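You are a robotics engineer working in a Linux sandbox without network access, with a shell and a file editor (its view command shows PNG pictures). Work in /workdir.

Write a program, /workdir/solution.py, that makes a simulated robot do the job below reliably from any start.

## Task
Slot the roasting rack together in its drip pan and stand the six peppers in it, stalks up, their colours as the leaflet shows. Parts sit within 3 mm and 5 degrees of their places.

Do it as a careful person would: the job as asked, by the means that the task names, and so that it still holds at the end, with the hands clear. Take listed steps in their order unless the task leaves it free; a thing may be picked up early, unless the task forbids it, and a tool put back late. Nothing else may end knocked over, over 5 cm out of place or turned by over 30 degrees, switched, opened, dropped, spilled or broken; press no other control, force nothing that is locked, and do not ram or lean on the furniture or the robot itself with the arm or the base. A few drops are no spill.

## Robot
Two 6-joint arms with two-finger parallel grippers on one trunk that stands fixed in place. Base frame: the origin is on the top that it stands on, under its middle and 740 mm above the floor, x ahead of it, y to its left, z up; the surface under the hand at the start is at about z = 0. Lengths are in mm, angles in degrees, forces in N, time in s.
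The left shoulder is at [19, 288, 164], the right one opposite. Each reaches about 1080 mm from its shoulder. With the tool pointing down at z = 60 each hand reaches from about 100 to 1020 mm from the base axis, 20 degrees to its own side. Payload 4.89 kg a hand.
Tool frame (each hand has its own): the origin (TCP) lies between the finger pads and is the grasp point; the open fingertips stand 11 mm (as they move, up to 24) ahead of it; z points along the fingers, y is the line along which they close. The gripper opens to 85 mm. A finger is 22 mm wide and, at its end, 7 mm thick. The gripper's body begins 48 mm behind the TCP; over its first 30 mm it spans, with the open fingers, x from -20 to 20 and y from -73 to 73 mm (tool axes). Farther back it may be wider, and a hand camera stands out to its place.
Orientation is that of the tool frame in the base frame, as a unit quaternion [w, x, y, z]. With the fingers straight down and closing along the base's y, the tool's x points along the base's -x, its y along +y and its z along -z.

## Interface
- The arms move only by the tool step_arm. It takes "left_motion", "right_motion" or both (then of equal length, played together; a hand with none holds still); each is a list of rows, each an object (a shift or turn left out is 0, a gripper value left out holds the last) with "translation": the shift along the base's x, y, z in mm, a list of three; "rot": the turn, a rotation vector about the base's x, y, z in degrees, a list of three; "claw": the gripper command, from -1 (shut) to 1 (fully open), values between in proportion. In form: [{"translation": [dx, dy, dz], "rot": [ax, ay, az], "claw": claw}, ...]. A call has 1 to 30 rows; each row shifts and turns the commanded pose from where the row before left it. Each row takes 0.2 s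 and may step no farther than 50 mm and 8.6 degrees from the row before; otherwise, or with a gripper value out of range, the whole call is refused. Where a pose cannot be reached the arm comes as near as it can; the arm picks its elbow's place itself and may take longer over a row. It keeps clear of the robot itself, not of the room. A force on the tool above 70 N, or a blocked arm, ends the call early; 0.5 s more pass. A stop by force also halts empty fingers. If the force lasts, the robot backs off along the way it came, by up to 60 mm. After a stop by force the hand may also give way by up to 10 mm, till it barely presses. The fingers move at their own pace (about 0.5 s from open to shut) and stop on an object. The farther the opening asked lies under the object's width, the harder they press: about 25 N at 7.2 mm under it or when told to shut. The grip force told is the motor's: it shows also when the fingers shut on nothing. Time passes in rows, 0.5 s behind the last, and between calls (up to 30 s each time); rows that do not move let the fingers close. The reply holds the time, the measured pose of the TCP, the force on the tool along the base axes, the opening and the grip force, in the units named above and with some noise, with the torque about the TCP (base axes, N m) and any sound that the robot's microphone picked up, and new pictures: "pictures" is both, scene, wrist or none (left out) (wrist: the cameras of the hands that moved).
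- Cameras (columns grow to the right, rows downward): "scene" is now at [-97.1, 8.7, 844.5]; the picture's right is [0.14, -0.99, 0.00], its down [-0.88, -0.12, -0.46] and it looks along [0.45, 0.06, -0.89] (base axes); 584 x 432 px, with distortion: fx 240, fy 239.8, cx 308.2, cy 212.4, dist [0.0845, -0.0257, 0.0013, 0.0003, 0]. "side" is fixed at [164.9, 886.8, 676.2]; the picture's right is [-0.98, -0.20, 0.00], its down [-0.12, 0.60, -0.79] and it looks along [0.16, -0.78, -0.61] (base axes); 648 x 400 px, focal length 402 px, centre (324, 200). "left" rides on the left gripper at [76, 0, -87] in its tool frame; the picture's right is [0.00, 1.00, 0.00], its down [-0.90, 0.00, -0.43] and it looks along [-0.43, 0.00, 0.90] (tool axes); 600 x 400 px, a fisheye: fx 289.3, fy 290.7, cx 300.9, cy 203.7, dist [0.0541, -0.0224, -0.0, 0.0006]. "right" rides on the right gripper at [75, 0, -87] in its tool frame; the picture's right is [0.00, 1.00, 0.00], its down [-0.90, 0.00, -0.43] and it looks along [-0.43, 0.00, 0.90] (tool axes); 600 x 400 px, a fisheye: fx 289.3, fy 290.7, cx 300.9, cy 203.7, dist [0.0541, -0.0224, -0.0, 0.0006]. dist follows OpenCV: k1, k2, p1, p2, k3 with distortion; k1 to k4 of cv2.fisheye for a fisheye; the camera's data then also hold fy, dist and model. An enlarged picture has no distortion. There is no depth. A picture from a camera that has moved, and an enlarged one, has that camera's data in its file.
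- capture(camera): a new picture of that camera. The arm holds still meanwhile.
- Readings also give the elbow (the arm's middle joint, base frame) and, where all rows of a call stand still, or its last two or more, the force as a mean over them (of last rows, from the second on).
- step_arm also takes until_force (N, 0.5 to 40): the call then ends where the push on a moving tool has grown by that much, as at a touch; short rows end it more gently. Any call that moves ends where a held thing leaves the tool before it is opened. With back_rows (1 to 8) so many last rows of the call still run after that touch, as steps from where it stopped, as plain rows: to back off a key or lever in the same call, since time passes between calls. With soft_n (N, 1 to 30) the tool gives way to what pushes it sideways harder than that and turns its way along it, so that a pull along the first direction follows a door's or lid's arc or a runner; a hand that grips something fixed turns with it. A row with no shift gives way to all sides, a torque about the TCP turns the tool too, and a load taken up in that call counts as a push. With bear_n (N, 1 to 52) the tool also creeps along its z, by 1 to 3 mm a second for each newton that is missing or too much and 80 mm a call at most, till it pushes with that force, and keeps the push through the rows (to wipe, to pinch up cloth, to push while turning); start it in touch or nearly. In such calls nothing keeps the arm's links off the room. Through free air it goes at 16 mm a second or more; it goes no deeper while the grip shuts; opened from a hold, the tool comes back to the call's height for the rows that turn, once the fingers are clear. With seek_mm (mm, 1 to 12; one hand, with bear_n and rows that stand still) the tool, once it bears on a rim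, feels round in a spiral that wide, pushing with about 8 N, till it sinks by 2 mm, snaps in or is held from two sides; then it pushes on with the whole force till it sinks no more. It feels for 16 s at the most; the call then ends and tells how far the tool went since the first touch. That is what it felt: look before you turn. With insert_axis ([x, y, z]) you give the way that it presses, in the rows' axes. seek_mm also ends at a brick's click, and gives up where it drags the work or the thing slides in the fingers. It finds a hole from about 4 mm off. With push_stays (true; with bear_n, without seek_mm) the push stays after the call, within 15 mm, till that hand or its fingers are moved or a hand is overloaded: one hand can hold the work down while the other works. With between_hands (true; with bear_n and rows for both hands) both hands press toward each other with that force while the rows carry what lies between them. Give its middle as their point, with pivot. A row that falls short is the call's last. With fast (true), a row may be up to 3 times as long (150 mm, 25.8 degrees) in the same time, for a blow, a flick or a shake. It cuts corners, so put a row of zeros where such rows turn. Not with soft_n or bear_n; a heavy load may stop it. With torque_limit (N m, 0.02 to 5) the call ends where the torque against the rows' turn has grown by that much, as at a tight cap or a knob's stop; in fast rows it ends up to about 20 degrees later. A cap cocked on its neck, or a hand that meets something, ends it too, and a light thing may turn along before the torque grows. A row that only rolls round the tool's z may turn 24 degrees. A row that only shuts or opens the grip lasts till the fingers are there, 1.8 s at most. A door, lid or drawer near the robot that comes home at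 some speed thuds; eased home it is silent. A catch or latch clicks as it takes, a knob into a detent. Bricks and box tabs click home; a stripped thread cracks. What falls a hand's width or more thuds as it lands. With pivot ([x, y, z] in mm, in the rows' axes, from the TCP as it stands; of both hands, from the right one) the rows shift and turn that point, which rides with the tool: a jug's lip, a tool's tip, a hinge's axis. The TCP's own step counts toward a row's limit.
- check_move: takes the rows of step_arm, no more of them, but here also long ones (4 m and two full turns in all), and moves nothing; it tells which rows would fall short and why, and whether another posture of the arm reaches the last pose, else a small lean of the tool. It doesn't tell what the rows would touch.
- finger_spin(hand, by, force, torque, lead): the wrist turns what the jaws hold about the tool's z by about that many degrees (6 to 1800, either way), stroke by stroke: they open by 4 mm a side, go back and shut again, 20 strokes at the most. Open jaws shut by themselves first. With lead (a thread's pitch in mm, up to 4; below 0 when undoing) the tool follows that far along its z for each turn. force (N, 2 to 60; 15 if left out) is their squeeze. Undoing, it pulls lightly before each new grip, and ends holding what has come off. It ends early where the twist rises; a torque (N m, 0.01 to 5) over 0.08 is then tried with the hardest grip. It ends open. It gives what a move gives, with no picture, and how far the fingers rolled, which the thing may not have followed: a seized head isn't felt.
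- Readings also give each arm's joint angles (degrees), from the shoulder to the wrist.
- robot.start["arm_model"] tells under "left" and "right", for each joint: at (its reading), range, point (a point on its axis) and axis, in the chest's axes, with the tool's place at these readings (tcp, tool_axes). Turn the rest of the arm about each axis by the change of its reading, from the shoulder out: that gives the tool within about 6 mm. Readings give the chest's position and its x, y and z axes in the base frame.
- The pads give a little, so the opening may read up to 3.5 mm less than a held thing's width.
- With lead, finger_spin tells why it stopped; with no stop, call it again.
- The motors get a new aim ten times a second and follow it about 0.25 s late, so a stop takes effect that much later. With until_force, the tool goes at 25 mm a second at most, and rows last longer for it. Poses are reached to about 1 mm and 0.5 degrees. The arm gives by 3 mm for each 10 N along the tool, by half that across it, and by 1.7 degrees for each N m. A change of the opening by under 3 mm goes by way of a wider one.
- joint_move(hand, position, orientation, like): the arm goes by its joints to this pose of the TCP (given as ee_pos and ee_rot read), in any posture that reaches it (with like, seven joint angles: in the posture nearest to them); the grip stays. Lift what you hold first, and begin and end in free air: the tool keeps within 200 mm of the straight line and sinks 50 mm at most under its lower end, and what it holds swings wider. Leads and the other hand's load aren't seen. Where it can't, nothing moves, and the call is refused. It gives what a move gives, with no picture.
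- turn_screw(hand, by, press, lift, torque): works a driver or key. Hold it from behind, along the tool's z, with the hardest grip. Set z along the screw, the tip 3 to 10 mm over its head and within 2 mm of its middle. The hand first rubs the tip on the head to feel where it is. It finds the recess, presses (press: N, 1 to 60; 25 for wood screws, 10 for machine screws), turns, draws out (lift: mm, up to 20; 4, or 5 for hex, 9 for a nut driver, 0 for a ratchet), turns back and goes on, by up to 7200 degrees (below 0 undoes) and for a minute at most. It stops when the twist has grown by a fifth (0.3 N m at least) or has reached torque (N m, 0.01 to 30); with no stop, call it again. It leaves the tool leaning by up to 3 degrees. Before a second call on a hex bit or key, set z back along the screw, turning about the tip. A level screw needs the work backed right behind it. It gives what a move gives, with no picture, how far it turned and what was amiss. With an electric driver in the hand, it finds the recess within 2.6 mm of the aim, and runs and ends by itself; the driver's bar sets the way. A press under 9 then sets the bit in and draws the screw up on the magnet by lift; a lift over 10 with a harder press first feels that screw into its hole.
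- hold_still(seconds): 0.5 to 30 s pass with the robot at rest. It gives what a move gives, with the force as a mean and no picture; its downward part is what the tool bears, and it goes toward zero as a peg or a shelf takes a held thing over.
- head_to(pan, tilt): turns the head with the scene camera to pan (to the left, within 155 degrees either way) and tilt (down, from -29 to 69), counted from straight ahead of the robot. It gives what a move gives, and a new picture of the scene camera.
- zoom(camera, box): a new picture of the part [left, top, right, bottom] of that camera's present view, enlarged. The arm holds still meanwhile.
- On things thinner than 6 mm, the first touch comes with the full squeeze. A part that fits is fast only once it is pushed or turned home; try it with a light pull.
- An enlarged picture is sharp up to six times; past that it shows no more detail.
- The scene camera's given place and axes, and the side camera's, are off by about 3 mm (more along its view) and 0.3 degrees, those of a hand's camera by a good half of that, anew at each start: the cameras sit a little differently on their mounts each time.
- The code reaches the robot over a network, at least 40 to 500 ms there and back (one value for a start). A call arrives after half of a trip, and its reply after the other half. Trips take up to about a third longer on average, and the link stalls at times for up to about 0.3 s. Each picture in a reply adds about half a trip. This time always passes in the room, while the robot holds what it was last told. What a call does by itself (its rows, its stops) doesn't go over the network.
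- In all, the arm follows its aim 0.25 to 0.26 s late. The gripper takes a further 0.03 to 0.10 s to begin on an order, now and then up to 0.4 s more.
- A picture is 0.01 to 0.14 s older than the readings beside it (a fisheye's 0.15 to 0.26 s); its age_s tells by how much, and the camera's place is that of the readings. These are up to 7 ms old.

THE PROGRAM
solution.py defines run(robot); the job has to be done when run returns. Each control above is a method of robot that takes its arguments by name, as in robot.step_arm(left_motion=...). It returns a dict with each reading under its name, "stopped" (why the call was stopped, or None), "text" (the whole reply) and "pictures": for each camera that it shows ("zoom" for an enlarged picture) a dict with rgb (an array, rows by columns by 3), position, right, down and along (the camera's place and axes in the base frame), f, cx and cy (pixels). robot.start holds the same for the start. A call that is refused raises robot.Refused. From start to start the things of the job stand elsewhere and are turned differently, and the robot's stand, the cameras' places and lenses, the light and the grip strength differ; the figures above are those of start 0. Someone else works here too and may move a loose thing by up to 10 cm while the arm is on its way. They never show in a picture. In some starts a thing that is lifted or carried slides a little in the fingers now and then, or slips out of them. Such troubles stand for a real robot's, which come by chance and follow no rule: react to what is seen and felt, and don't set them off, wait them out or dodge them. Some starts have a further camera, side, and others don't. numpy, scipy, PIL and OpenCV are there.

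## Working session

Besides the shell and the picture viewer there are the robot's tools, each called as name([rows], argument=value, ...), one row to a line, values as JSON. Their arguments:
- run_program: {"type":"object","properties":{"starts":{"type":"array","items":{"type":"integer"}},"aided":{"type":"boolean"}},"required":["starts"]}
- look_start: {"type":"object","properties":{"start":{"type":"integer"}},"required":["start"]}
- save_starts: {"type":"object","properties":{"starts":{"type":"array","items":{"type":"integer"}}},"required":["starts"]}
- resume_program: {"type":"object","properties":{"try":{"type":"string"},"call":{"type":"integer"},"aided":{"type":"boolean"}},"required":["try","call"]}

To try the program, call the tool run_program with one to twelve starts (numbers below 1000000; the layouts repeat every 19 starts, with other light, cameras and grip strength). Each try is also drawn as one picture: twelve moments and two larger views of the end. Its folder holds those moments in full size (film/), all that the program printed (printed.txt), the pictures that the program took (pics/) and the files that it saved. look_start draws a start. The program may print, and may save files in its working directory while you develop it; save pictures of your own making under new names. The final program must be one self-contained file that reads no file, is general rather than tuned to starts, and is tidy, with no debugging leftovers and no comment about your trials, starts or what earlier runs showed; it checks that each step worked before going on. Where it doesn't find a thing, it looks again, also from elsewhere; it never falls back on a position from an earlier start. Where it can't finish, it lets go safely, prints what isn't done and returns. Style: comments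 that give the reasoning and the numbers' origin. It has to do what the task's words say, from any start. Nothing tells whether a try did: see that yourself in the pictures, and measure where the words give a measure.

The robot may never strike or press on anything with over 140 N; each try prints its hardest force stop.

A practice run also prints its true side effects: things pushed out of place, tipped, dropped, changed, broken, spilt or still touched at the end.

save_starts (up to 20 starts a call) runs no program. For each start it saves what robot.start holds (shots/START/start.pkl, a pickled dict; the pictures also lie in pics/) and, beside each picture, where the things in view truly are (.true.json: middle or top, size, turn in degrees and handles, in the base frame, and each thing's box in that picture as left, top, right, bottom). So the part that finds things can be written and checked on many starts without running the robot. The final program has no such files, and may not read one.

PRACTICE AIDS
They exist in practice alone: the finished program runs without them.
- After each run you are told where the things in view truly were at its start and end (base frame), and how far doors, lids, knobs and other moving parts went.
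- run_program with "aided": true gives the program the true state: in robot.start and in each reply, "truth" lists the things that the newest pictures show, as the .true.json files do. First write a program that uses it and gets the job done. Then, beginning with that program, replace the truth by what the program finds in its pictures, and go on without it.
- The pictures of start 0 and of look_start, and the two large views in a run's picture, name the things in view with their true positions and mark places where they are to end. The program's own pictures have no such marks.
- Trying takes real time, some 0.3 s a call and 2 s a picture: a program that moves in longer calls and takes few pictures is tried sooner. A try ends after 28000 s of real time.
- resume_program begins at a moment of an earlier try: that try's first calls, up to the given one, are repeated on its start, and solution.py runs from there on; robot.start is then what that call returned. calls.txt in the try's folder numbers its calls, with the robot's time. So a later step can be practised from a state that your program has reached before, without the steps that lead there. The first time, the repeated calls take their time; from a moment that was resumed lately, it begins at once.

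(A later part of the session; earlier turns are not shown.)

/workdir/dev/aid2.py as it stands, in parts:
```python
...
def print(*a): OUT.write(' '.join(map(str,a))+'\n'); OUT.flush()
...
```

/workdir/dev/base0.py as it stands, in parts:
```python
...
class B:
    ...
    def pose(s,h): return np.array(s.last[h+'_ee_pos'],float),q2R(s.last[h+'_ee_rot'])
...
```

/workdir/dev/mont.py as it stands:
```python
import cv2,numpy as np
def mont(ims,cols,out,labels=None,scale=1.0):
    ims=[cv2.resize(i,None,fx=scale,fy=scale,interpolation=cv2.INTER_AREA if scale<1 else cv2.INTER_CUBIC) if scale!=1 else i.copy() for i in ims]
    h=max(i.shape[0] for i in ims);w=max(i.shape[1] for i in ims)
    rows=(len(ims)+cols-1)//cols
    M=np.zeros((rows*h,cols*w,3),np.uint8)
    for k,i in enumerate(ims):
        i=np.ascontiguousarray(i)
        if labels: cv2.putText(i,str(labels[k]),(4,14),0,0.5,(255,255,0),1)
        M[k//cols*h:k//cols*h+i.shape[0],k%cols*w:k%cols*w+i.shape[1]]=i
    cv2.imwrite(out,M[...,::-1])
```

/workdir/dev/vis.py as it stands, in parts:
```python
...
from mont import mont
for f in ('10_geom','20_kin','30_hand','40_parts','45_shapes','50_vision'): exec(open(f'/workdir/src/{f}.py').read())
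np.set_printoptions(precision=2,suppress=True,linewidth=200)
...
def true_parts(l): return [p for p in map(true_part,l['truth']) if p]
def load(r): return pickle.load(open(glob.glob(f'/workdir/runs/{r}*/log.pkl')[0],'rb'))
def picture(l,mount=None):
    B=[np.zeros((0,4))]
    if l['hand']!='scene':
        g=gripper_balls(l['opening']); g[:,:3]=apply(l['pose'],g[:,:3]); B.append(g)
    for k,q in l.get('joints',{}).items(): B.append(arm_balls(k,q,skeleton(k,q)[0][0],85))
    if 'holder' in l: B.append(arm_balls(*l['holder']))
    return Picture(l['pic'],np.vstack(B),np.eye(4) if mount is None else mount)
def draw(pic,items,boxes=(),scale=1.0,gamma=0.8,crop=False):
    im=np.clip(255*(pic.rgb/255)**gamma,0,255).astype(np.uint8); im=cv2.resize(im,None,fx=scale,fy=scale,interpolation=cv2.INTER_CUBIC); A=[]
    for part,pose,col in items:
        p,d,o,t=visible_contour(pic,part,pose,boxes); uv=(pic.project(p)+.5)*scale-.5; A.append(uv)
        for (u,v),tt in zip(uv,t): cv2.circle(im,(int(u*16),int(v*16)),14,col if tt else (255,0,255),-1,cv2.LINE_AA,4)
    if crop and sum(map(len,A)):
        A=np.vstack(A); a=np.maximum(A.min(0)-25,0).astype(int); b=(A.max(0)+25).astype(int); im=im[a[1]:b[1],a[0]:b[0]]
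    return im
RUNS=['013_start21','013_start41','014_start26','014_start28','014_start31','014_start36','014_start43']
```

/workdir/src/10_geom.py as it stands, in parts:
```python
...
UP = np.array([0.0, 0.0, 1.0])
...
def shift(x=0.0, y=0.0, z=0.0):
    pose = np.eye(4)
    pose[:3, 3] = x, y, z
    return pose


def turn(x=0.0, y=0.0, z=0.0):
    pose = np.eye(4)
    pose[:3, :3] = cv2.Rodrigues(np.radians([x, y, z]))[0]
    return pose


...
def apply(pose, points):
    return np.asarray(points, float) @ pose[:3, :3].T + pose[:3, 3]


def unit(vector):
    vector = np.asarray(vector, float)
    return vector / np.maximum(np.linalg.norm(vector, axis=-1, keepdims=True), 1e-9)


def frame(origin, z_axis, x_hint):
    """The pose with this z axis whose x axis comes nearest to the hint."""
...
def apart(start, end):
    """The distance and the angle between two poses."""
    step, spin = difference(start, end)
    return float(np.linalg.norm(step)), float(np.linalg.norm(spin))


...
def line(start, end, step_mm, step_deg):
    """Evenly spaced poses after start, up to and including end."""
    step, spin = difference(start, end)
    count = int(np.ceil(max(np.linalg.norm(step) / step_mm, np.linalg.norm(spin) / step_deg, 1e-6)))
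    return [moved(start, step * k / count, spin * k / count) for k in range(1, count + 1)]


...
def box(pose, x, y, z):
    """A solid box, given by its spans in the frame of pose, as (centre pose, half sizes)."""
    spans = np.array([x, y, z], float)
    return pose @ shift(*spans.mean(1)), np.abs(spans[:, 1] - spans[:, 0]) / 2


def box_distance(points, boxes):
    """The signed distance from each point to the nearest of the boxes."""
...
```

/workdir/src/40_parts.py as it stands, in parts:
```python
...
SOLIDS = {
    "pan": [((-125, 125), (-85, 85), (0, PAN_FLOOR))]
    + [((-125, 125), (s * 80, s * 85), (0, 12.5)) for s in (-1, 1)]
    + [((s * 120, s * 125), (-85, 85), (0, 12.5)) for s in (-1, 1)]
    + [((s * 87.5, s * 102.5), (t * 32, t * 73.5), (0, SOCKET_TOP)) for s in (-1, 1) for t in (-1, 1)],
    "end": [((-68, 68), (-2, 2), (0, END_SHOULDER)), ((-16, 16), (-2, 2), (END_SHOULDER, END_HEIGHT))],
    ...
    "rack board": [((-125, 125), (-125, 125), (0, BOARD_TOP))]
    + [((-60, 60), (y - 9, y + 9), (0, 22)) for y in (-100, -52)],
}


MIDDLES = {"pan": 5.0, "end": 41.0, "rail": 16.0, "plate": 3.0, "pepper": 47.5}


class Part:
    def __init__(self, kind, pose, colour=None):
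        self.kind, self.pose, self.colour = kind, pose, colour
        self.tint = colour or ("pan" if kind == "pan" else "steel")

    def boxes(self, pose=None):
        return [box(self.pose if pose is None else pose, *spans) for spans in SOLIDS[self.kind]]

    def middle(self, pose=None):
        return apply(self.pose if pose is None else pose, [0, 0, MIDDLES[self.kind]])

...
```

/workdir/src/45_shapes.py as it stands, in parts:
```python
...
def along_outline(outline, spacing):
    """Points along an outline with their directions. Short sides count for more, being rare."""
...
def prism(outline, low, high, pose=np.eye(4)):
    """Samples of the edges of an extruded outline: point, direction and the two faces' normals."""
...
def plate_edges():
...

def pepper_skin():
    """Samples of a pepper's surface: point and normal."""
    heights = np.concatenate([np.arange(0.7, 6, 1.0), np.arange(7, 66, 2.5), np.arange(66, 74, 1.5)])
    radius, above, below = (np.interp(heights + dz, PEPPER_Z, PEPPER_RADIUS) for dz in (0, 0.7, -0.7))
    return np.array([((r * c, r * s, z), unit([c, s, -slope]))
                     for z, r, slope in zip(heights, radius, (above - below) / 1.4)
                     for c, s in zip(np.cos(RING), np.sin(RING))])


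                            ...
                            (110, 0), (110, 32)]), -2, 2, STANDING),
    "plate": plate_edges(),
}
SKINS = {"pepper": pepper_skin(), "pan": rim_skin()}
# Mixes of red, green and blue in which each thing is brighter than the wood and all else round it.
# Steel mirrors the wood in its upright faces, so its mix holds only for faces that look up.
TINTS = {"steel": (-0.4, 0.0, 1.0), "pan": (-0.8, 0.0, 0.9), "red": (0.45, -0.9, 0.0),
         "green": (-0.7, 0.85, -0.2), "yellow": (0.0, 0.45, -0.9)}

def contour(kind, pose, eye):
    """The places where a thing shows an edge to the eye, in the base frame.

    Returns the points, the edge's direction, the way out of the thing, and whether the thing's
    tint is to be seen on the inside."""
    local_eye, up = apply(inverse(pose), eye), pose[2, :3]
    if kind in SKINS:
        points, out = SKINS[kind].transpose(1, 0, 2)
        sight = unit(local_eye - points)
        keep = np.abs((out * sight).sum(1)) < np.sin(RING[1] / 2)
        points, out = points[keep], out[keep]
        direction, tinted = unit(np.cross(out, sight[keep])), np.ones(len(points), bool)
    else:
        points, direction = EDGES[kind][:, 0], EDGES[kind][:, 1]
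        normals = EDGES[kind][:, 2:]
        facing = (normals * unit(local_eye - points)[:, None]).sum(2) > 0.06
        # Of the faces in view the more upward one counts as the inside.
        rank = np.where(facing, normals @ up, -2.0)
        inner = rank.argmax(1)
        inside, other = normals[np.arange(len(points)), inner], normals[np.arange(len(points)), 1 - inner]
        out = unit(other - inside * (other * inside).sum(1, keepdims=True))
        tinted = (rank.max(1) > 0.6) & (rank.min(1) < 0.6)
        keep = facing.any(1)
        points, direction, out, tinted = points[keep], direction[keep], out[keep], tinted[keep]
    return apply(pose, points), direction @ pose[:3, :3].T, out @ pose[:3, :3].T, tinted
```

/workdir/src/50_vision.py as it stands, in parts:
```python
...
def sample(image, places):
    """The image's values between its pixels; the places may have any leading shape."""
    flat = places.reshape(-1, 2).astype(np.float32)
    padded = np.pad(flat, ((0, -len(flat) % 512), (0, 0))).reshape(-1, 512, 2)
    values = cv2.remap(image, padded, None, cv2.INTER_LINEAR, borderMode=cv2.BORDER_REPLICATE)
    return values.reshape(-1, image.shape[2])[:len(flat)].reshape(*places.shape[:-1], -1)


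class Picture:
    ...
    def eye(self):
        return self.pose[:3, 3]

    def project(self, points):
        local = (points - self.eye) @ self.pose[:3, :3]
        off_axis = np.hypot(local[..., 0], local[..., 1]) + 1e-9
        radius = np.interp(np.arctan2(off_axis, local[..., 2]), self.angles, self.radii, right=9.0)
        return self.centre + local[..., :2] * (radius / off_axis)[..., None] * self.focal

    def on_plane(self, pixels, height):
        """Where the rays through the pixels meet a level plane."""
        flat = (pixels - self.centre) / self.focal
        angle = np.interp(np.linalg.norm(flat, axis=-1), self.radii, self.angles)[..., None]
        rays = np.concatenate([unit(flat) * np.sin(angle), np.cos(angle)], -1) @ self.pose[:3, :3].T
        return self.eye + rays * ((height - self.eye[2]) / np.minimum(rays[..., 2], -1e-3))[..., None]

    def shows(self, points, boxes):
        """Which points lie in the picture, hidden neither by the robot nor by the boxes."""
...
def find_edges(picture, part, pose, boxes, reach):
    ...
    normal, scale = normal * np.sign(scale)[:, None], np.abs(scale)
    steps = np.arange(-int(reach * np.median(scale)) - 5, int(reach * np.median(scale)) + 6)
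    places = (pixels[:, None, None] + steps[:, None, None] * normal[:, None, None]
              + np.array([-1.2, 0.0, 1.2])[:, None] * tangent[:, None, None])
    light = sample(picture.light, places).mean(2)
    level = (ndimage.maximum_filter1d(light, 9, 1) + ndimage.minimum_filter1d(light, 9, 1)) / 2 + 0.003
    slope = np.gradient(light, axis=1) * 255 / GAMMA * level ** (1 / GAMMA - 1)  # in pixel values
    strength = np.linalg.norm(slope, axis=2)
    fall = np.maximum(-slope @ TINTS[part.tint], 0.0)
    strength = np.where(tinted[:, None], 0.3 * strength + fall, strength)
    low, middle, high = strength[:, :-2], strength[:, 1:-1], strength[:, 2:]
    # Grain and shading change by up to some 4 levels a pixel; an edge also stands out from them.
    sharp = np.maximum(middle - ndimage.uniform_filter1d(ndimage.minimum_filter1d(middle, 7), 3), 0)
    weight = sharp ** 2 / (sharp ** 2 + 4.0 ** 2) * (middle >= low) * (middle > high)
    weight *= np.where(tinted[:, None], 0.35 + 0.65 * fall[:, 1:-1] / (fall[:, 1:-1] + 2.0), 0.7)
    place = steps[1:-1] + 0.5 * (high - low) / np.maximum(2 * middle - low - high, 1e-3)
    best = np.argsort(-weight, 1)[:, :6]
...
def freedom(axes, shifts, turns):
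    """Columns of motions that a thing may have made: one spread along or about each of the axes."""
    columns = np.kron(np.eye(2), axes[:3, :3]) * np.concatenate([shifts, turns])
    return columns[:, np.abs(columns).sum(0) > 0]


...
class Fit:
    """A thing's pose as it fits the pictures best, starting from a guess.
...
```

View /tmp/m2.png

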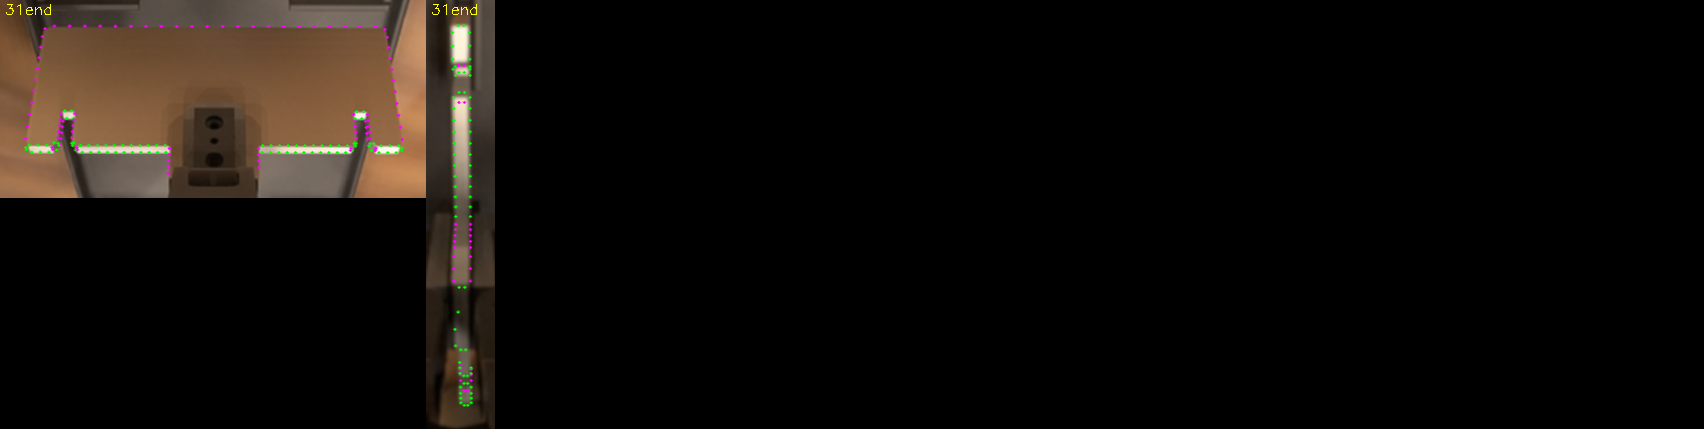

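```bash
cd /workdir && cat > dev/t8.py <<'E'
exec(open('/workdir/dev/vis.py').read())
M=pickle.load(open('dev/mounts.pkl','rb'))
ims=[]
for r in RUNS[:3]:
    L=load(r); t=[t for l in L[:12] for t in l['truth'] if 'leaflet' in t['name']][0]; print(t)
    F=shift(*t['centre'][:2],0)@turn(z=t['yaw']+90)@shift(-96,0,0)
    for i,a in ((3,35),(1,35)):
        l=L[i]; pic=picture(l,M[r][0].get(l['hand']))
        u,v=np.meshgrid(np.arange(-250,250),np.arange(350,-30,-1))
        P=apply(F@turn(y=a),np.stack([0*u,-u,v],-1)); im=np.clip(sample(pic.rgb,pic.project(P)),0,255).astype(np.uint8)
        for k in range(0,500,50): cv2.line(im,(k,0),(k,380),(0,255,255),1) if k in(50,450) else None
        for k in (0,100,200,300): cv2.line(im,(0,350-k),(30,350-k),(0,255,255),1)
        ims.append(im)
mont(ims,4,'/tmp/m.png')
E
python3 dev/t8.py; python3 - <<'E'
import json,glob
S=set()
for k in range(19):
    T={t['name']:t for f in glob.glob(f'/workdir/shots/{k}/**/*.true.json',recursive=True) for t in (lambda d:d if isinstance(d,list) else d['things'])(json.load(open(f)))}
    S|={(n,tuple(t.get('size',[]))) for n,t in T.items()}
print(sorted(S))
E
```

```text
{'name': 'roasting rack leaflet', 'centre': [548.0, 223.0, 133.0], 'size': [420.0, 193.0, 265.0], 'yaw': -90.0, 'tilt': 0, 'foot_top_z': [0.0, 265.0]}
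{'name': 'roasting rack leaflet', 'centre': [594.0, 172.0, 133.0], 'size': [420.0, 193.0, 265.0], 'yaw': -90.0, 'tilt': 0, 'foot_top_z': [0.0, 265.0]}
{'name': 'roasting rack leaflet', 'centre': [582.0, 144.0, 133.0], 'size': [420.0, 193.0, 265.0], 'yaw': -90.0, 'tilt': 0, 'foot_top_z': [0.0, 265.0]}
[('blue dish cloth', ()), ('drip pan', (250.0, 170.0, 25.0)), ('green pepper', (31.0, 32.0, 94.0)), ('holed plate', (216.0, 128.0, 28.0)), ('pepper board', (270.0, 250.0, 24.0)), ('rack board', (250.0, 250.0, 22.0)), ('rack end', (136.0, 4.0, 82.0)), ('rack rail', (220.0, 4.0, 32.0)), ('red pepper', (31.0, 32.0, 94.0)), ('roasting rack leaflet', (420.0, 193.0, 265.0)), ('yellow pepper', (31.0, 32.0, 94.0))]
```

View /tmp/m.png

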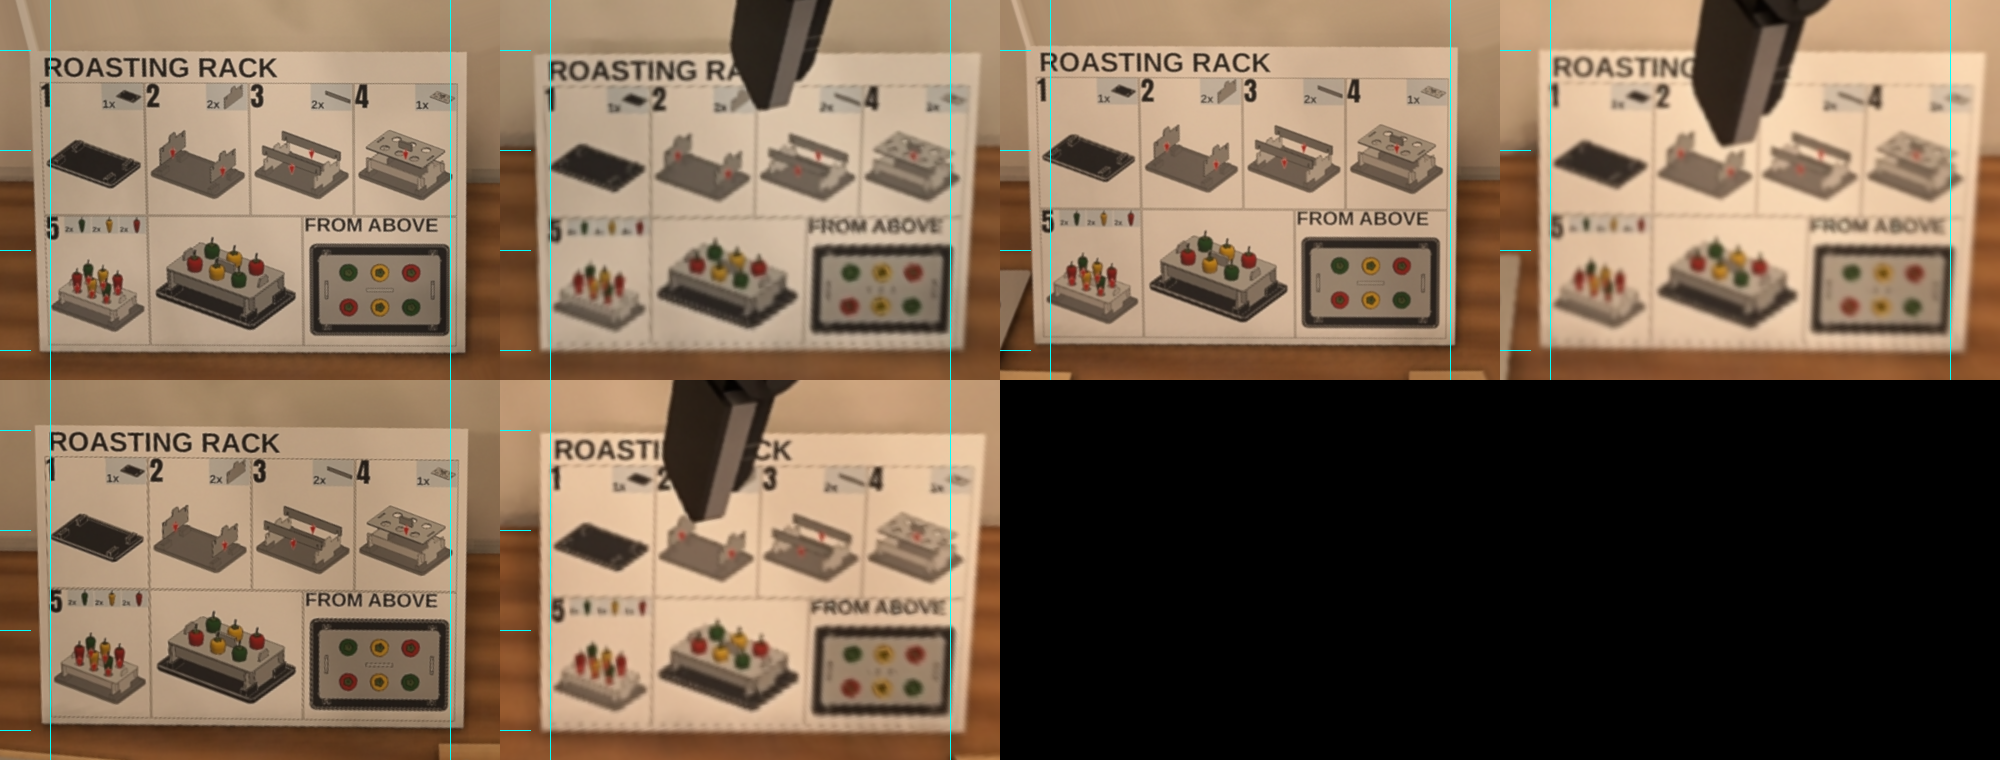

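```bash
cd /workdir && python3 - <<'E'
s=open('src/40_parts.py').read()
s=s.replace('''    + [((-60, 60), (y - 9, y + 9), (0, 22)) for y in (-100, -52)],
}


MIDDLES = {"pan": 5.0, "end": 41.0, "rail": 16.0, "plate": 3.0, "pepper": 47.5}
''','''    + [((-60, 60), (y - 9, y + 9), (0, 22)) for y in (-100, -52)],
    # The leaning sheet with its stand as a flight of steps, and the wall behind it.
    "leaflet": [((-212, 212), (z / 2, 195), (z, z + 45)) for z in range(0, 270, 45)]
    + [((-1500, 1500), (195, 400), (0, 1500))],
}
MIDDLES = {"pan": 5.0, "end": 41.0, "rail": 16.0, "plate": 3.0, "pepper": 47.5}
SHEET_OF_LEAFLET = turn(x=63)  # A3, with x to its right and y to its top
''')
s=s.replace('''        self.tint = colour or ("pan" if kind == "pan" else "steel")
''','''        self.tint = TINTS[colour or kind]
        self.riders = []  # the parts that are seated in it
''')
s=s.replace("[0, 0, MIDDLES[self.kind]]","[0, 0, MIDDLES.get(self.kind, 0.0)]")
open('src/40_parts.py','w').write(s)
s=open('src/45_shapes.py').read()
s=s.replace('''    "plate": plate_edges(),
}''','''    "plate": plate_edges(),
    "pepper board": board_edges("pepper board"),
    "rack board": board_edges("rack board"),
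    "leaflet": leaflet_edges(),
}''')
s=s.replace('''def pepper_skin():''','''def board_edges(kind):
    """The upper edges of a board and of the walls and holders on it."""
    rows = np.concatenate([prism([(x1, y0), (x1, y1), (x0, y1), (x0, y0)], 0, top)[::4]
                           for (x0, x1), (y0, y1), (_, top) in
                           (map(sorted, spans) for spans in SOLIDS[kind])])
    covered = box_distance(rows[:, 0] + UP - rows[:, 2], [box(np.eye(4), *s) for s in SOLIDS[kind]]) < 0
    return rows[(rows[:, 3, 2] > 0.9) & ~covered]


def leaflet_edges():
    rows = [(point, direction, unit(np.cross(direction, UP) - 20 * UP), UP)
            for point, direction in along_outline([(210, 0), (210, 297), (-210, 297), (-210, 0)], 10.0)]
    return np.array(rows) @ SHEET_OF_LEAFLET[:3, :3].T


def pepper_skin():''')
s=s.replace('''TINTS = {"steel": (-0.4, 0.0, 1.0), "pan": (-0.8, 0.0, 0.9), "red": (0.45, -0.9, 0.0),
         "green": (-0.7, 0.85, -0.2), "yellow": (0.0, 0.45, -0.9)}''','''STEEL = ("end", "rail", "plate")
TINTS = {"pan": (-0.8, 0.0, 0.9), "red": (0.45, -0.9, 0.0), "green": (-0.7, 0.85, -0.2),
         "yellow": (0.0, 0.45, -0.9), "pepper board": (0.2, 0.6, 0.0), "rack board": (0.2, 0.6, 0.0),
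         "leaflet": (-0.2, 0.0, 0.8)} | dict.fromkeys(STEEL, (-0.4, 0.0, 1.0))''')
s=s.replace("tinted = (rank.max(1) > 0.6) & (rank.min(1) < 0.6)","tinted = (rank.min(1) < 0.6) & ((rank.max(1) > 0.6) | (kind not in STEEL))")
open('src/45_shapes.py','w').write(s)
s=open('src/50_vision.py').read()
s=s.replace("TINTS[part.tint]","part.tint")
s=s.replace('''    def on_plane(self, pixels, height):
        """Where the rays through the pixels meet a level plane."""
        flat = (pixels - self.centre) / self.focal
        angle = np.interp(np.linalg.norm(flat, axis=-1), self.radii, self.angles)[..., None]
        rays = np.concatenate([unit(flat) * np.sin(angle), np.cos(angle)], -1) @ self.pose[:3, :3].T
        return''','''    def rays(self, pixels):
        flat = (pixels - self.centre) / self.focal
        angle = np.interp(np.linalg.norm(flat, axis=-1), self.radii, self.angles)[..., None]
        return np.concatenate([unit(flat) * np.sin(angle), np.cos(angle)], -1) @ self.pose[:3, :3].T

    def on_plane(self, pixels, height):
        """Where the rays through the pixels meet a level plane."""
        rays = self.rays(pixels)
        return''')
open('src/50_vision.py','w').write(s)
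E
cat > src/55_search.py <<'E'


def tint_map(picture, tint, boxes):
    """The picture in one tint, with NaN wherever it does not show the table and what lies on it."""
    size = picture.rgb.shape[1::-1]
    coarse = np.stack(np.meshgrid(*(np.arange(2, n, 4) for n in size)), -1)
    open_view = picture.shows(picture.on_plane(coarse.reshape(-1, 2), 25.0), boxes)
    mask = cv2.resize(open_view.reshape(coarse.shape[:2]).astype(np.uint8), size, interpolation=cv2.INTER_NEAREST)
    return np.where(mask, picture.rgb @ np.float32(tint), np.float32(np.nan))


def search(part, rest, pictures, boxes, area, count):
    """Rough poses in which the thing, lying as in rest, would explain edges in the pictures.

    Each trial lays one point of its outline on one edge pixel, which fixes place and heading;
    the rest of the outline then votes. area is a box that the thing's middle has to be in."""
    random = np.random.default_rng(0)
    points, _, out, tinted = contour(part.kind, rest, part.middle(rest) + 3000 * UP)
    points = points - part.middle(rest) * [1, 1, 0]
    choice = random.permutation(np.flatnonzero(tinted & (np.abs(out[:, 2]) < 0.9)))[:72]
    # Places in the plane are complex numbers here, so that a turn is a product.
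    outline, heights = points[choice, :2] @ [1, 1j], points[choice, 2]
    out = unit(out[choice, :2]) @ [1, 1j]
    maps = [tint_map(picture, part.tint, boxes) for picture in pictures]

    def votes(places, turns, some):
        total = np.zeros(len(places))
        for picture, image in zip(pictures, maps):
            sides = places[:, None, None] + turns[:, None, None] * (outline[some] + out[some] * [[-2.0], [3.5]])
            sides = np.stack([sides.real, sides.imag, np.broadcast_to(heights[some], sides.shape)], -1)
            values = sample(image[..., None], np.clip(picture.project(sides), 0, 2000))[..., 0]
            contrast = np.nan_to_num(values[:, 0] - values[:, 1])
            total += (contrast / np.hypot(contrast, 15.0)).mean(1)
        return total * (box_distance(np.stack([places.real, places.imag, 0 * total], 1), [area]) <= 0)

    places, turns = [], []
    for picture, image in zip(pictures, maps):
        slope = np.stack(np.gradient(ndimage.gaussian_filter(image, 1.2))[::-1], -1)
        steep = np.nan_to_num(np.linalg.norm(slope, axis=2))
        rows, columns = np.nonzero((steep > 2.5) & (steep > 0.8 * ndimage.maximum_filter(steep, 3)))
        pixels = np.stack([columns, rows], 1)
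        pixels = pixels[box_distance(picture.on_plane(pixels, heights.mean()) * [1, 1, 0], [area]) < np.abs(outline).max()]
        if not len(pixels):
            continue
        pixels = pixels[random.integers(len(pixels), size=24000 // len(pictures))]
        which = random.integers(len(outline), size=len(pixels))
        along = unit(slope[pixels[:, 1], pixels[:, 0]]) @ [[0, 1], [-1, 0]]
        here, there = (picture.on_plane(p, heights[which])[:, :2] @ [1, 1j] for p in (pixels, pixels + along))
        turns.append(np.exp(1j * np.angle(-1j * (there - here) / out[which])))
        places.append(here - turns[-1] * outline[which])
    if not places:
        return []
    places, turns = np.concatenate(places), np.concatenate(turns)
    best = np.argsort(-votes(places, turns, slice(18)))[:500]
    places, turns = places[best], turns[best]
    score = votes(places, turns, slice(None))
    # The better ones climb: small random steps are kept where they win votes.
    for step in np.geomspace(6.0, 1.2, 14):
        best = np.argsort(-score)[:max(120, len(score) * 2 // 3)]
        places, turns, score = places[best], turns[best], score[best]
        noise = random.normal(size=(3, len(best))) * step * (random.uniform(size=(3, len(best))) < 0.5)
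        new = places + turns * (noise[0] + 1j * noise[1]), turns * np.exp(1j * noise[2] / np.abs(outline).max())
        gain = np.maximum(votes(*new, slice(None)) - score, 0)
        places, turns, score = np.where(gain, new[0], places), np.where(gain, new[1], turns), score + gain
    found = []
    while len(found) < count and score.max() > 0.15:
        k = score.argmax()
        found.append(shift(places[k].real, places[k].imag) @ turn(z=np.angle(turns[k], deg=True))
                     @ shift(*-part.middle(rest)[:2]) @ rest)
        score[(np.abs(places - places[k]) < 20) & (np.abs(np.angle(turns / turns[k])) < 0.5)] = 0
    return found
E
sed -i "s/'50_vision')/'50_vision','55_search')/" dev/vis.py
cat > dev/t9.py <<'E'
exec(open('/workdir/dev/vis.py').read())
M=pickle.load(open('dev/mounts.pkl','rb'))
AREA=box(np.eye(4),(60,600),(-450,700),(-10,10)); LY=turn(y=83)@shift(z=-47.5)
for r in RUNS:
    L=load(r); P=true_parts(L[0]); m=M[r][0]; print(r)
    P+=[p for l in L[1:12] for p in true_parts(l) if 'board' in p.kind]
    t=[t for l in L[:12] for t in l['truth'] if 'leaflet' in t['name']][0]; lf=Part('leaflet',shift(*t['centre'][:2],0)@turn(z=t['yaw'])@shift(0,-96,0)); P.append(lf)
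    for kind,col,rest,n in (('leaflet',None,np.eye(4),2),('pan',None,np.eye(4),2),('rack board',None,np.eye(4),4),('pepper board',None,np.eye(4),3),('plate',None,shift(z=10),2),('rail',None,shift(z=10),5),('end',None,shift(z=10),5),('pepper','red',shift(z=23)@LY,4),('pepper','yellow',shift(z=23)@LY,4),('pepper','green',shift(z=23)@LY,4)):
        if sys.argv[1:] and kind not in sys.argv[1:]: continue
        p=Part(kind,rest,col); early=kind in('leaflet','pan')
        pics=[picture(l,None if early else m[l['hand']]) for l in (L[:3] if early else [l for l in L[1:15] if l['tag']=='survey'])]
        if early:
            for q in pics: q.slack=np.repeat([2.,.25],3)
        B=[] if kind=='leaflet' else lf.boxes()
        t0=time.time(); C=search(p,rest,pics,B,AREA,n); t1=time.time()-t0; o=[]
        for g in C:
            F=freedom(g,[4,3,.7],[0,0,2]) if kind!='pepper' else freedom(frame([0,0,0],g[:3,2],UP),[1.5,3,4],[5,2,0])
            f=Fit(p,g,F,pics,B); T=min([q for q in P if q.kind==kind and q.colour==col] or [p],key=lambda q:np.linalg.norm(q.middle()-p.middle(f.pose)))
            d=np.linalg.norm(T.middle()-p.middle(f.pose)); a=apart(T.pose,f.pose)[1] if kind!='pepper' else np.degrees(np.arccos(T.pose[:3,2]@f.pose[:3,2]))
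            o.append('%s%.0f/%.0f s%.2f n%d'%('*' if d<4 else '',d,a,f.support,f.count))
        print('  ',(col or kind)[:8],'%.1fs'%t1,' | '.join(o))
E
python3 dev/t9.py
```

```text
013_start21
   leaflet 1.6s 5/0 s0.57 n213 | 24/0 s0.40 n145
   pan 1.6s *2/0 s0.78 n291 | *3/180 s0.78 n290
   rack boa 2.1s *2/0 s0.61 n229 | *2/90 s0.45 n185 | *2/180 s0.46 n179 | 43/90 s0.24 n104
   pepper b 1.8s 91/180 s0.18 n86 | 588/94 s0.21 n113 | 571/4 s0.15 n96
   plate 1.8s *1/0 s0.75 n1014 | *1/180 s0.75 n1014
   rail 1.8s *1/0 s0.58 n236 | *1/180 s0.59 n237 | *1/180 s0.53 n222 | 18/0 s0.46 n194 | *1/0 s0.53 n222
   end 1.4s *0/0 s0.66 n282 | *0/180 s0.66 n284 | *0/0 s0.65 n234 | *0/180 s0.65 n235 | 449/86 s0.36 n132
   red 1.7s *2/1 s0.80 n125 | *2/0 s0.78 n150 | 15/164 s0.34 n55 | 14/159 s0.36 n60
   yellow 1.6s *2/1 s0.67 n108 | *1/0 s0.55 n125 | 106/1 s0.67 n118 | 106/7 s0.61 n103
   green 1.6s *2/1 s0.67 n109 | *2/0 s0.59 n96 | 11/161 s0.34 n69 | 6/159 s0.32 n51
013_start41
   leaflet 1.5s 5/0 s0.59 n228 | 96/0 s0.35 n127
   pan 1.6s *3/0 s0.84 n320 | *3/180 s0.84 n320
   rack boa 2.0s 37/0 s0.36 n113 | 11/0 s0.44 n149 | 61/0 s0.27 n97 | 35/90 s0.32 n94
   pepper b 1.7s 89/180 s0.28 n135 | 589/88 s0.16 n102 | 76/179 s0.11 n47
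   plate 1.7s *3/180 s0.54 n454 | *3/0 s0.54 n454
   rail 1.9s *1/0 s0.70 n218 | *1/180 s0.70 n218 | *1/0 s0.57 n220 | *1/180 s0.56 n220 | 22/0 s0.52 n180
   end 1.5s *2/0 s0.67 n256 | *1/180 s0.69 n217 | *1/0 s0.69 n217 | *2/180 s0.68 n256 | 438/88 s0.39 n142
   red 1.9s *3/1 s0.82 n138 | *2/0 s0.84 n145 | *3/160 s0.42 n73 | 17/160 s0.40 n63
   yellow 1.9s *2/0 s0.77 n141 | *3/1 s0.72 n125 | 108/2 s0.76 n143 | 105/6 s0.61 n99
   green 1.7s *3/1 s0.78 n145 | *2/1 s0.62 n101 | 12/161 s0.36 n63 | 11/158 s0.38 n64
014_start26
   leaflet 1.3s *3/0 s0.60 n232 | 62/0 s0.35 n129
   pan 1.2s *0/0 s0.82 n205 | *0/180 s0.82 n204
   rack boa 1.8s 13/0 s0.43 n181 | 36/0 s0.37 n139 | 60/0 s0.27 n114 | 81/0 s0.30 n102
   pepper b 1.6s 568/85 s0.14 n102 | 89/180 s0.22 n94 | 466/175 s0.11 n85
   plate 1.6s *1/0 s0.73 n1076 | *1/180 s0.73 n1076
   rail 1.7s *1/0 s0.58 n257 | *1/180 s0.58 n257 | *1/0 s0.56 n253 | *1/180 s0.56 n252 | 18/0 s0.47 n215
   end 1.6s *1/0 s0.67 n211 | *1/180 s0.67 n211 | *1/0 s0.67 n205 | *1/180 s0.67 n204 | 482/85 s0.38 n144
   red 1.7s *2/1 s0.79 n134 | *2/0 s0.78 n135 | 605/98 s0.27 n102 | 594/104 s0.23 n76
   yellow 1.8s *1/1 s0.75 n134 | *3/1 s0.67 n110 | 106/7 s0.65 n105 | 107/1 s0.65 n127
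   green 1.5s *2/1 s0.66 n107 | *2/0 s0.71 n141 | 11/163 s0.38 n76 | 10/159 s0.33 n52
014_start28
   leaflet 1.3s 6/0 s0.57 n216 | 30/0 s0.38 n140
   pan 1.1s *1/180 s0.77 n176 | *2/0 s0.77 n176
   rack boa 1.5s 12/0 s0.41 n143 | 37/0 s0.33 n107 | 60/0 s0.26 n98 | 35/90 s0.31 n94
   pepper b 1.6s 578/90 s0.16 n101 | 91/180 s0.19 n81 | 536/180 s0.16 n95
   plate 1.5s *1/180 s0.72 n941 | *1/0 s0.72 n941
   rail 1.4s *1/0 s0.54 n215 | *1/180 s0.54 n216 | *1/0 s0.68 n217 | *1/180 s0.68 n217 | 19/0 s0.42 n176
   end 1.8s *1/0 s0.67 n254 | *1/0 s0.69 n216 | *1/180 s0.67 n254 | *1/180 s0.69 n216 | 433/90 s0.36 n130
   red 1.7s *2/1 s0.79 n133 | *2/0 s0.77 n141 | 568/91 s0.28 n75 | 580/89 s0.26 n65
   yellow 1.5s *2/0 s0.73 n134 | *2/1 s0.69 n113 | 107/1 s0.72 n137 | 106/7 s0.58 n91
   green 1.6s *3/0 s0.72 n135 | *2/1 s0.55 n91
014_start31
   leaflet 1.6s *2/0 s0.54 n207 | 65/0 s0.34 n125
   pan 1.8s *1/180 s0.69 n90 | *1/0 s0.69 n89
   rack boa 1.8s *2/0 s0.51 n191 | 37/0 s0.35 n120 | *2/180 s0.40 n153 | 36/90 s0.34 n109
   pepper b 1.9s 591/90 s0.17 n95 | 511/180 s0.13 n75 | 580/90 s0.18 n113
   plate 1.9s *0/0 s0.74 n801 | *0/180 s0.74 n801
   rail 1.5s *0/0 s0.54 n214 | *0/180 s0.54 n214 | *0/0 s0.47 n199 | *0/180 s0.47 n199 | 24/0 s0.40 n168
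   end 1.5s *1/0 s0.64 n279 | *1/180 s0.64 n279 | *1/0 s0.66 n243 | *1/180 s0.66 n243 | 431/177 s0.21 n85
   red 1.4s *2/0 s0.79 n128 | *2/1 s0.79 n151 | 608/92 s0.29 n75 | 609/89 s0.26 n74
   yellow 1.3s *2/1 s0.71 n114 | *2/0 s0.53 n123 | 106/2 s0.73 n129 | 107/7 s0.64 n106
   green 1.6s *2/0 s0.74 n124 | *2/1 s0.61 n100 | *2/166 s0.22 n35 | 10/160 s0.39 n81
014_start36
   leaflet 1.6s 5/0 s0.58 n232 | 38/178 s0.00 n0
   pan 1.4s *3/180 s0.78 n226 | *3/0 s0.78 n226
   rack boa 1.8s *2/0 s0.56 n226 | 37/0 s0.34 n128 | 59/0 s0.27 n112 | 83/0 s0.28 n97
   pepper b 2.1s 513/173 s0.16 n116 | 86/180 s0.29 n134 | 483/118 s0.06 n44
   plate 1.6s *0/0 s0.72 n1059 | *0/180 s0.72 n1059
   rail 1.6s *1/0 s0.58 n254 | *1/180 s0.58 n254 | *2/0 s0.58 n256 | *2/180 s0.58 n256 | 18/0 s0.46 n214
   end 1.5s *1/0 s0.66 n201 | *1/0 s0.67 n208 | *1/180 s0.67 n208 | *1/180 s0.66 n202 | 505/83 s0.38 n146
   red 1.5s *2/0 s0.79 n137 | *2/1 s0.76 n126 | 615/97 s0.27 n88 | 14/157 s0.33 n57
   yellow 1.7s *2/1 s0.74 n134 | *2/1 s0.63 n101 | 107/1 s0.63 n127 | 106/7 s0.64 n103
   green 1.6s *2/1 s0.65 n107 | *2/0 s0.64 n121 | 7/164 s0.34 n68 | 12/159 s0.30 n52
014_start43
   leaflet 1.9s 6/0 s0.58 n217 | 92/0 s0.35 n124
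   pan 1.5s *3/180 s0.79 n222 | *3/0 s0.79 n224
   rack boa 2.0s 11/0 s0.41 n154 | 52/0 s0.23 n100 | 37/0 s0.38 n127 | *2/90 s0.45 n180
   pepper b 1.9s *3/0 s0.39 n212 | 514/178 s0.17 n124 | 584/89 s0.16 n95
   plate 1.5s *1/0 s0.74 n985 | *1/180 s0.74 n985
   rail 1.6s *1/0 s0.57 n225 | *1/180 s0.57 n225 | *1/180 s0.51 n214 | *1/0 s0.51 n214 | 25/0 s0.42 n177
   end 1.5s *1/180 s0.64 n271 | *1/0 s0.64 n271 | *1/0 s0.65 n226 | *1/180 s0.65 n226 | 496/92 s0.25 n80
   red 1.6s *3/0 s0.78 n125 | *2/0 s0.78 n150 | 614/83 s0.31 n94 | 562/90 s0.23 n87
   yellow 1.6s *2/1 s0.66 n104 | *2/0 s0.55 n119 | 107/2 s0.68 n113 | 106/7 s0.60 n99
   green 1.7s *2/1 s0.67 n110 | *2/1 s0.59 n97 | 10/161 s0.36 n71 | 8/159 s0.39 n64
```

```bash
cd /workdir && cat > dev/t10.py <<'E'
exec(open('/workdir/dev/vis.py').read())
M=pickle.load(open('dev/mounts.pkl','rb'))
r=RUNS[2]; L=load(r); m=M[r][0]; P=[p for l in L[1:12] for p in true_parts(l) if 'board' in p.kind]; ims=[]
for k,i in (('pepper board',10),('pepper board',11),('rack board',5)):
    p=[q for q in P if q.kind==k][0]; pic=picture(L[i],m[L[i]['hand']]); ims.append(draw(pic,[(p,p.pose,(0,255,0))],[],2.6,crop=True))
mont(ims,3,'/tmp/m.png')
E
python3 dev/t10.py
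```

```text
(no output)
```

View /tmp/m.png

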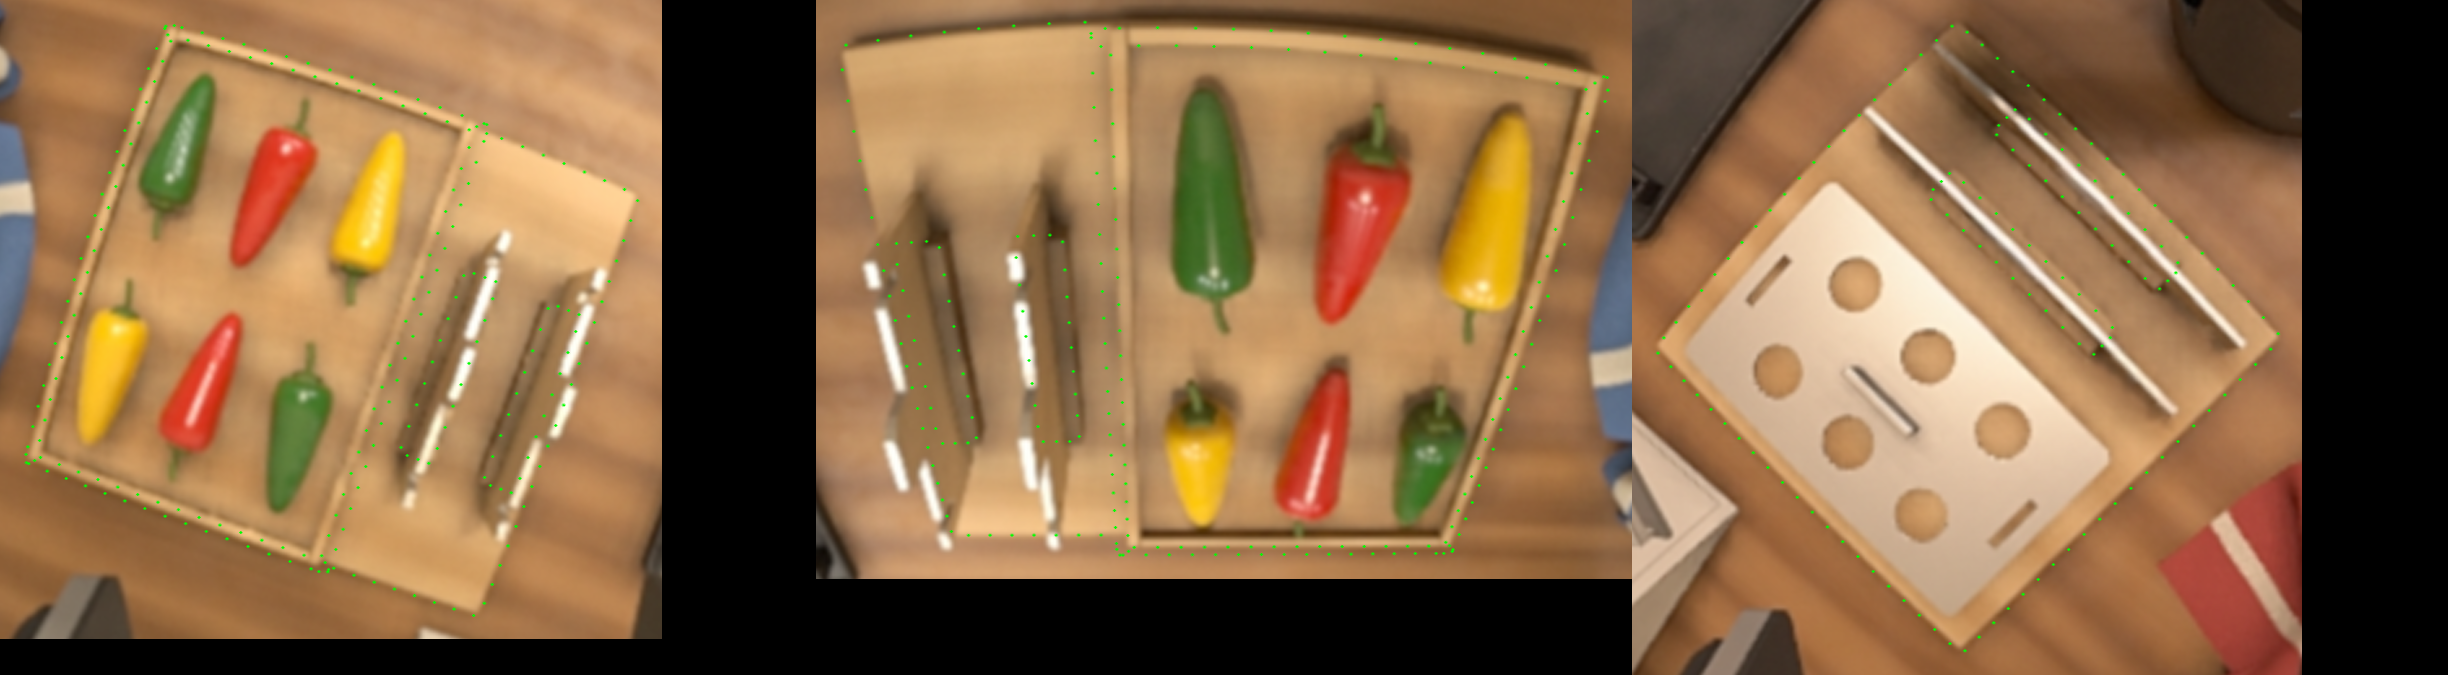

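```bash
cd /workdir && cat > dev/t10.py <<'E'
exec(open('/workdir/dev/vis.py').read())
M=pickle.load(open('dev/mounts.pkl','rb'))
D=[]
for r in RUNS[2:6]:
    L=load(r); m=M[r][0]; P=[p for l in L[1:12] for p in true_parts(l)]; Q=true_parts(L[0])
    D.append(([q for q in P if q.kind=='pepper board'][0],[picture(L[i],m['right']) for i in (10,11)],[b for q in Q if q.kind in('end','pepper') for b in q.boxes()]))
def sc(h,x,t,hh,hw,hl,e):
    SOLIDS['pepper board']=[((-135,135),(-125,125),(0,10))]+[((x,135-e),(s*(125-e-t),s*(125-e)),(0,h)) for s in(-1,1)]+[((a,a+t),(-125+e,125-e),(0,h)) for a in(x,135-e-t)]+[((a-hw,a+hw),(-hl,hl),(0,hh)) for a in(-115,-68)]
    EDGES['pepper board']=board_edges('pepper board'); o=[]
    for p,pics,B in D:
        f=Fit(p,p.pose,freedom(p.pose,[1,1,0],[0,0,.5]),pics,B); o.append(f.support)
    return np.mean(o)
v=[18,-39,5,24,9,50,0]
for it in range(2):
  for i,R in enumerate(([14,16,18,20,22],[-43,-41,-39,-37,-35,-33],[4,5,6],[20,22,24],[7,8,9,10],[48,50,52],[0,1])):
    s=[sc(*(v[:i]+[a]+v[i+1:])) for a in R]; v[i]=R[int(np.argmax(s))]; 
    if it: print(R,np.round(s,3))
print(v)
E
python3 dev/t10.py
```

```text
[14, 16, 18, 20, 22] [0.6  0.68 0.69 0.58 0.42]
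[-43, -41, -39, -37, -35, -33] [0.54 0.59 0.69 0.54 0.56 0.55]
[4, 5, 6] [0.57 0.69 0.63]
[20, 22, 24] [0.69 0.67 0.65]
[7, 8, 9, 10] [0.65 0.67 0.69 0.67]
[48, 50, 52] [0.69 0.68 0.68]
[0, 1] [0.69 0.57]
[18, -39, 5, 20, 9, 48, 0]
```

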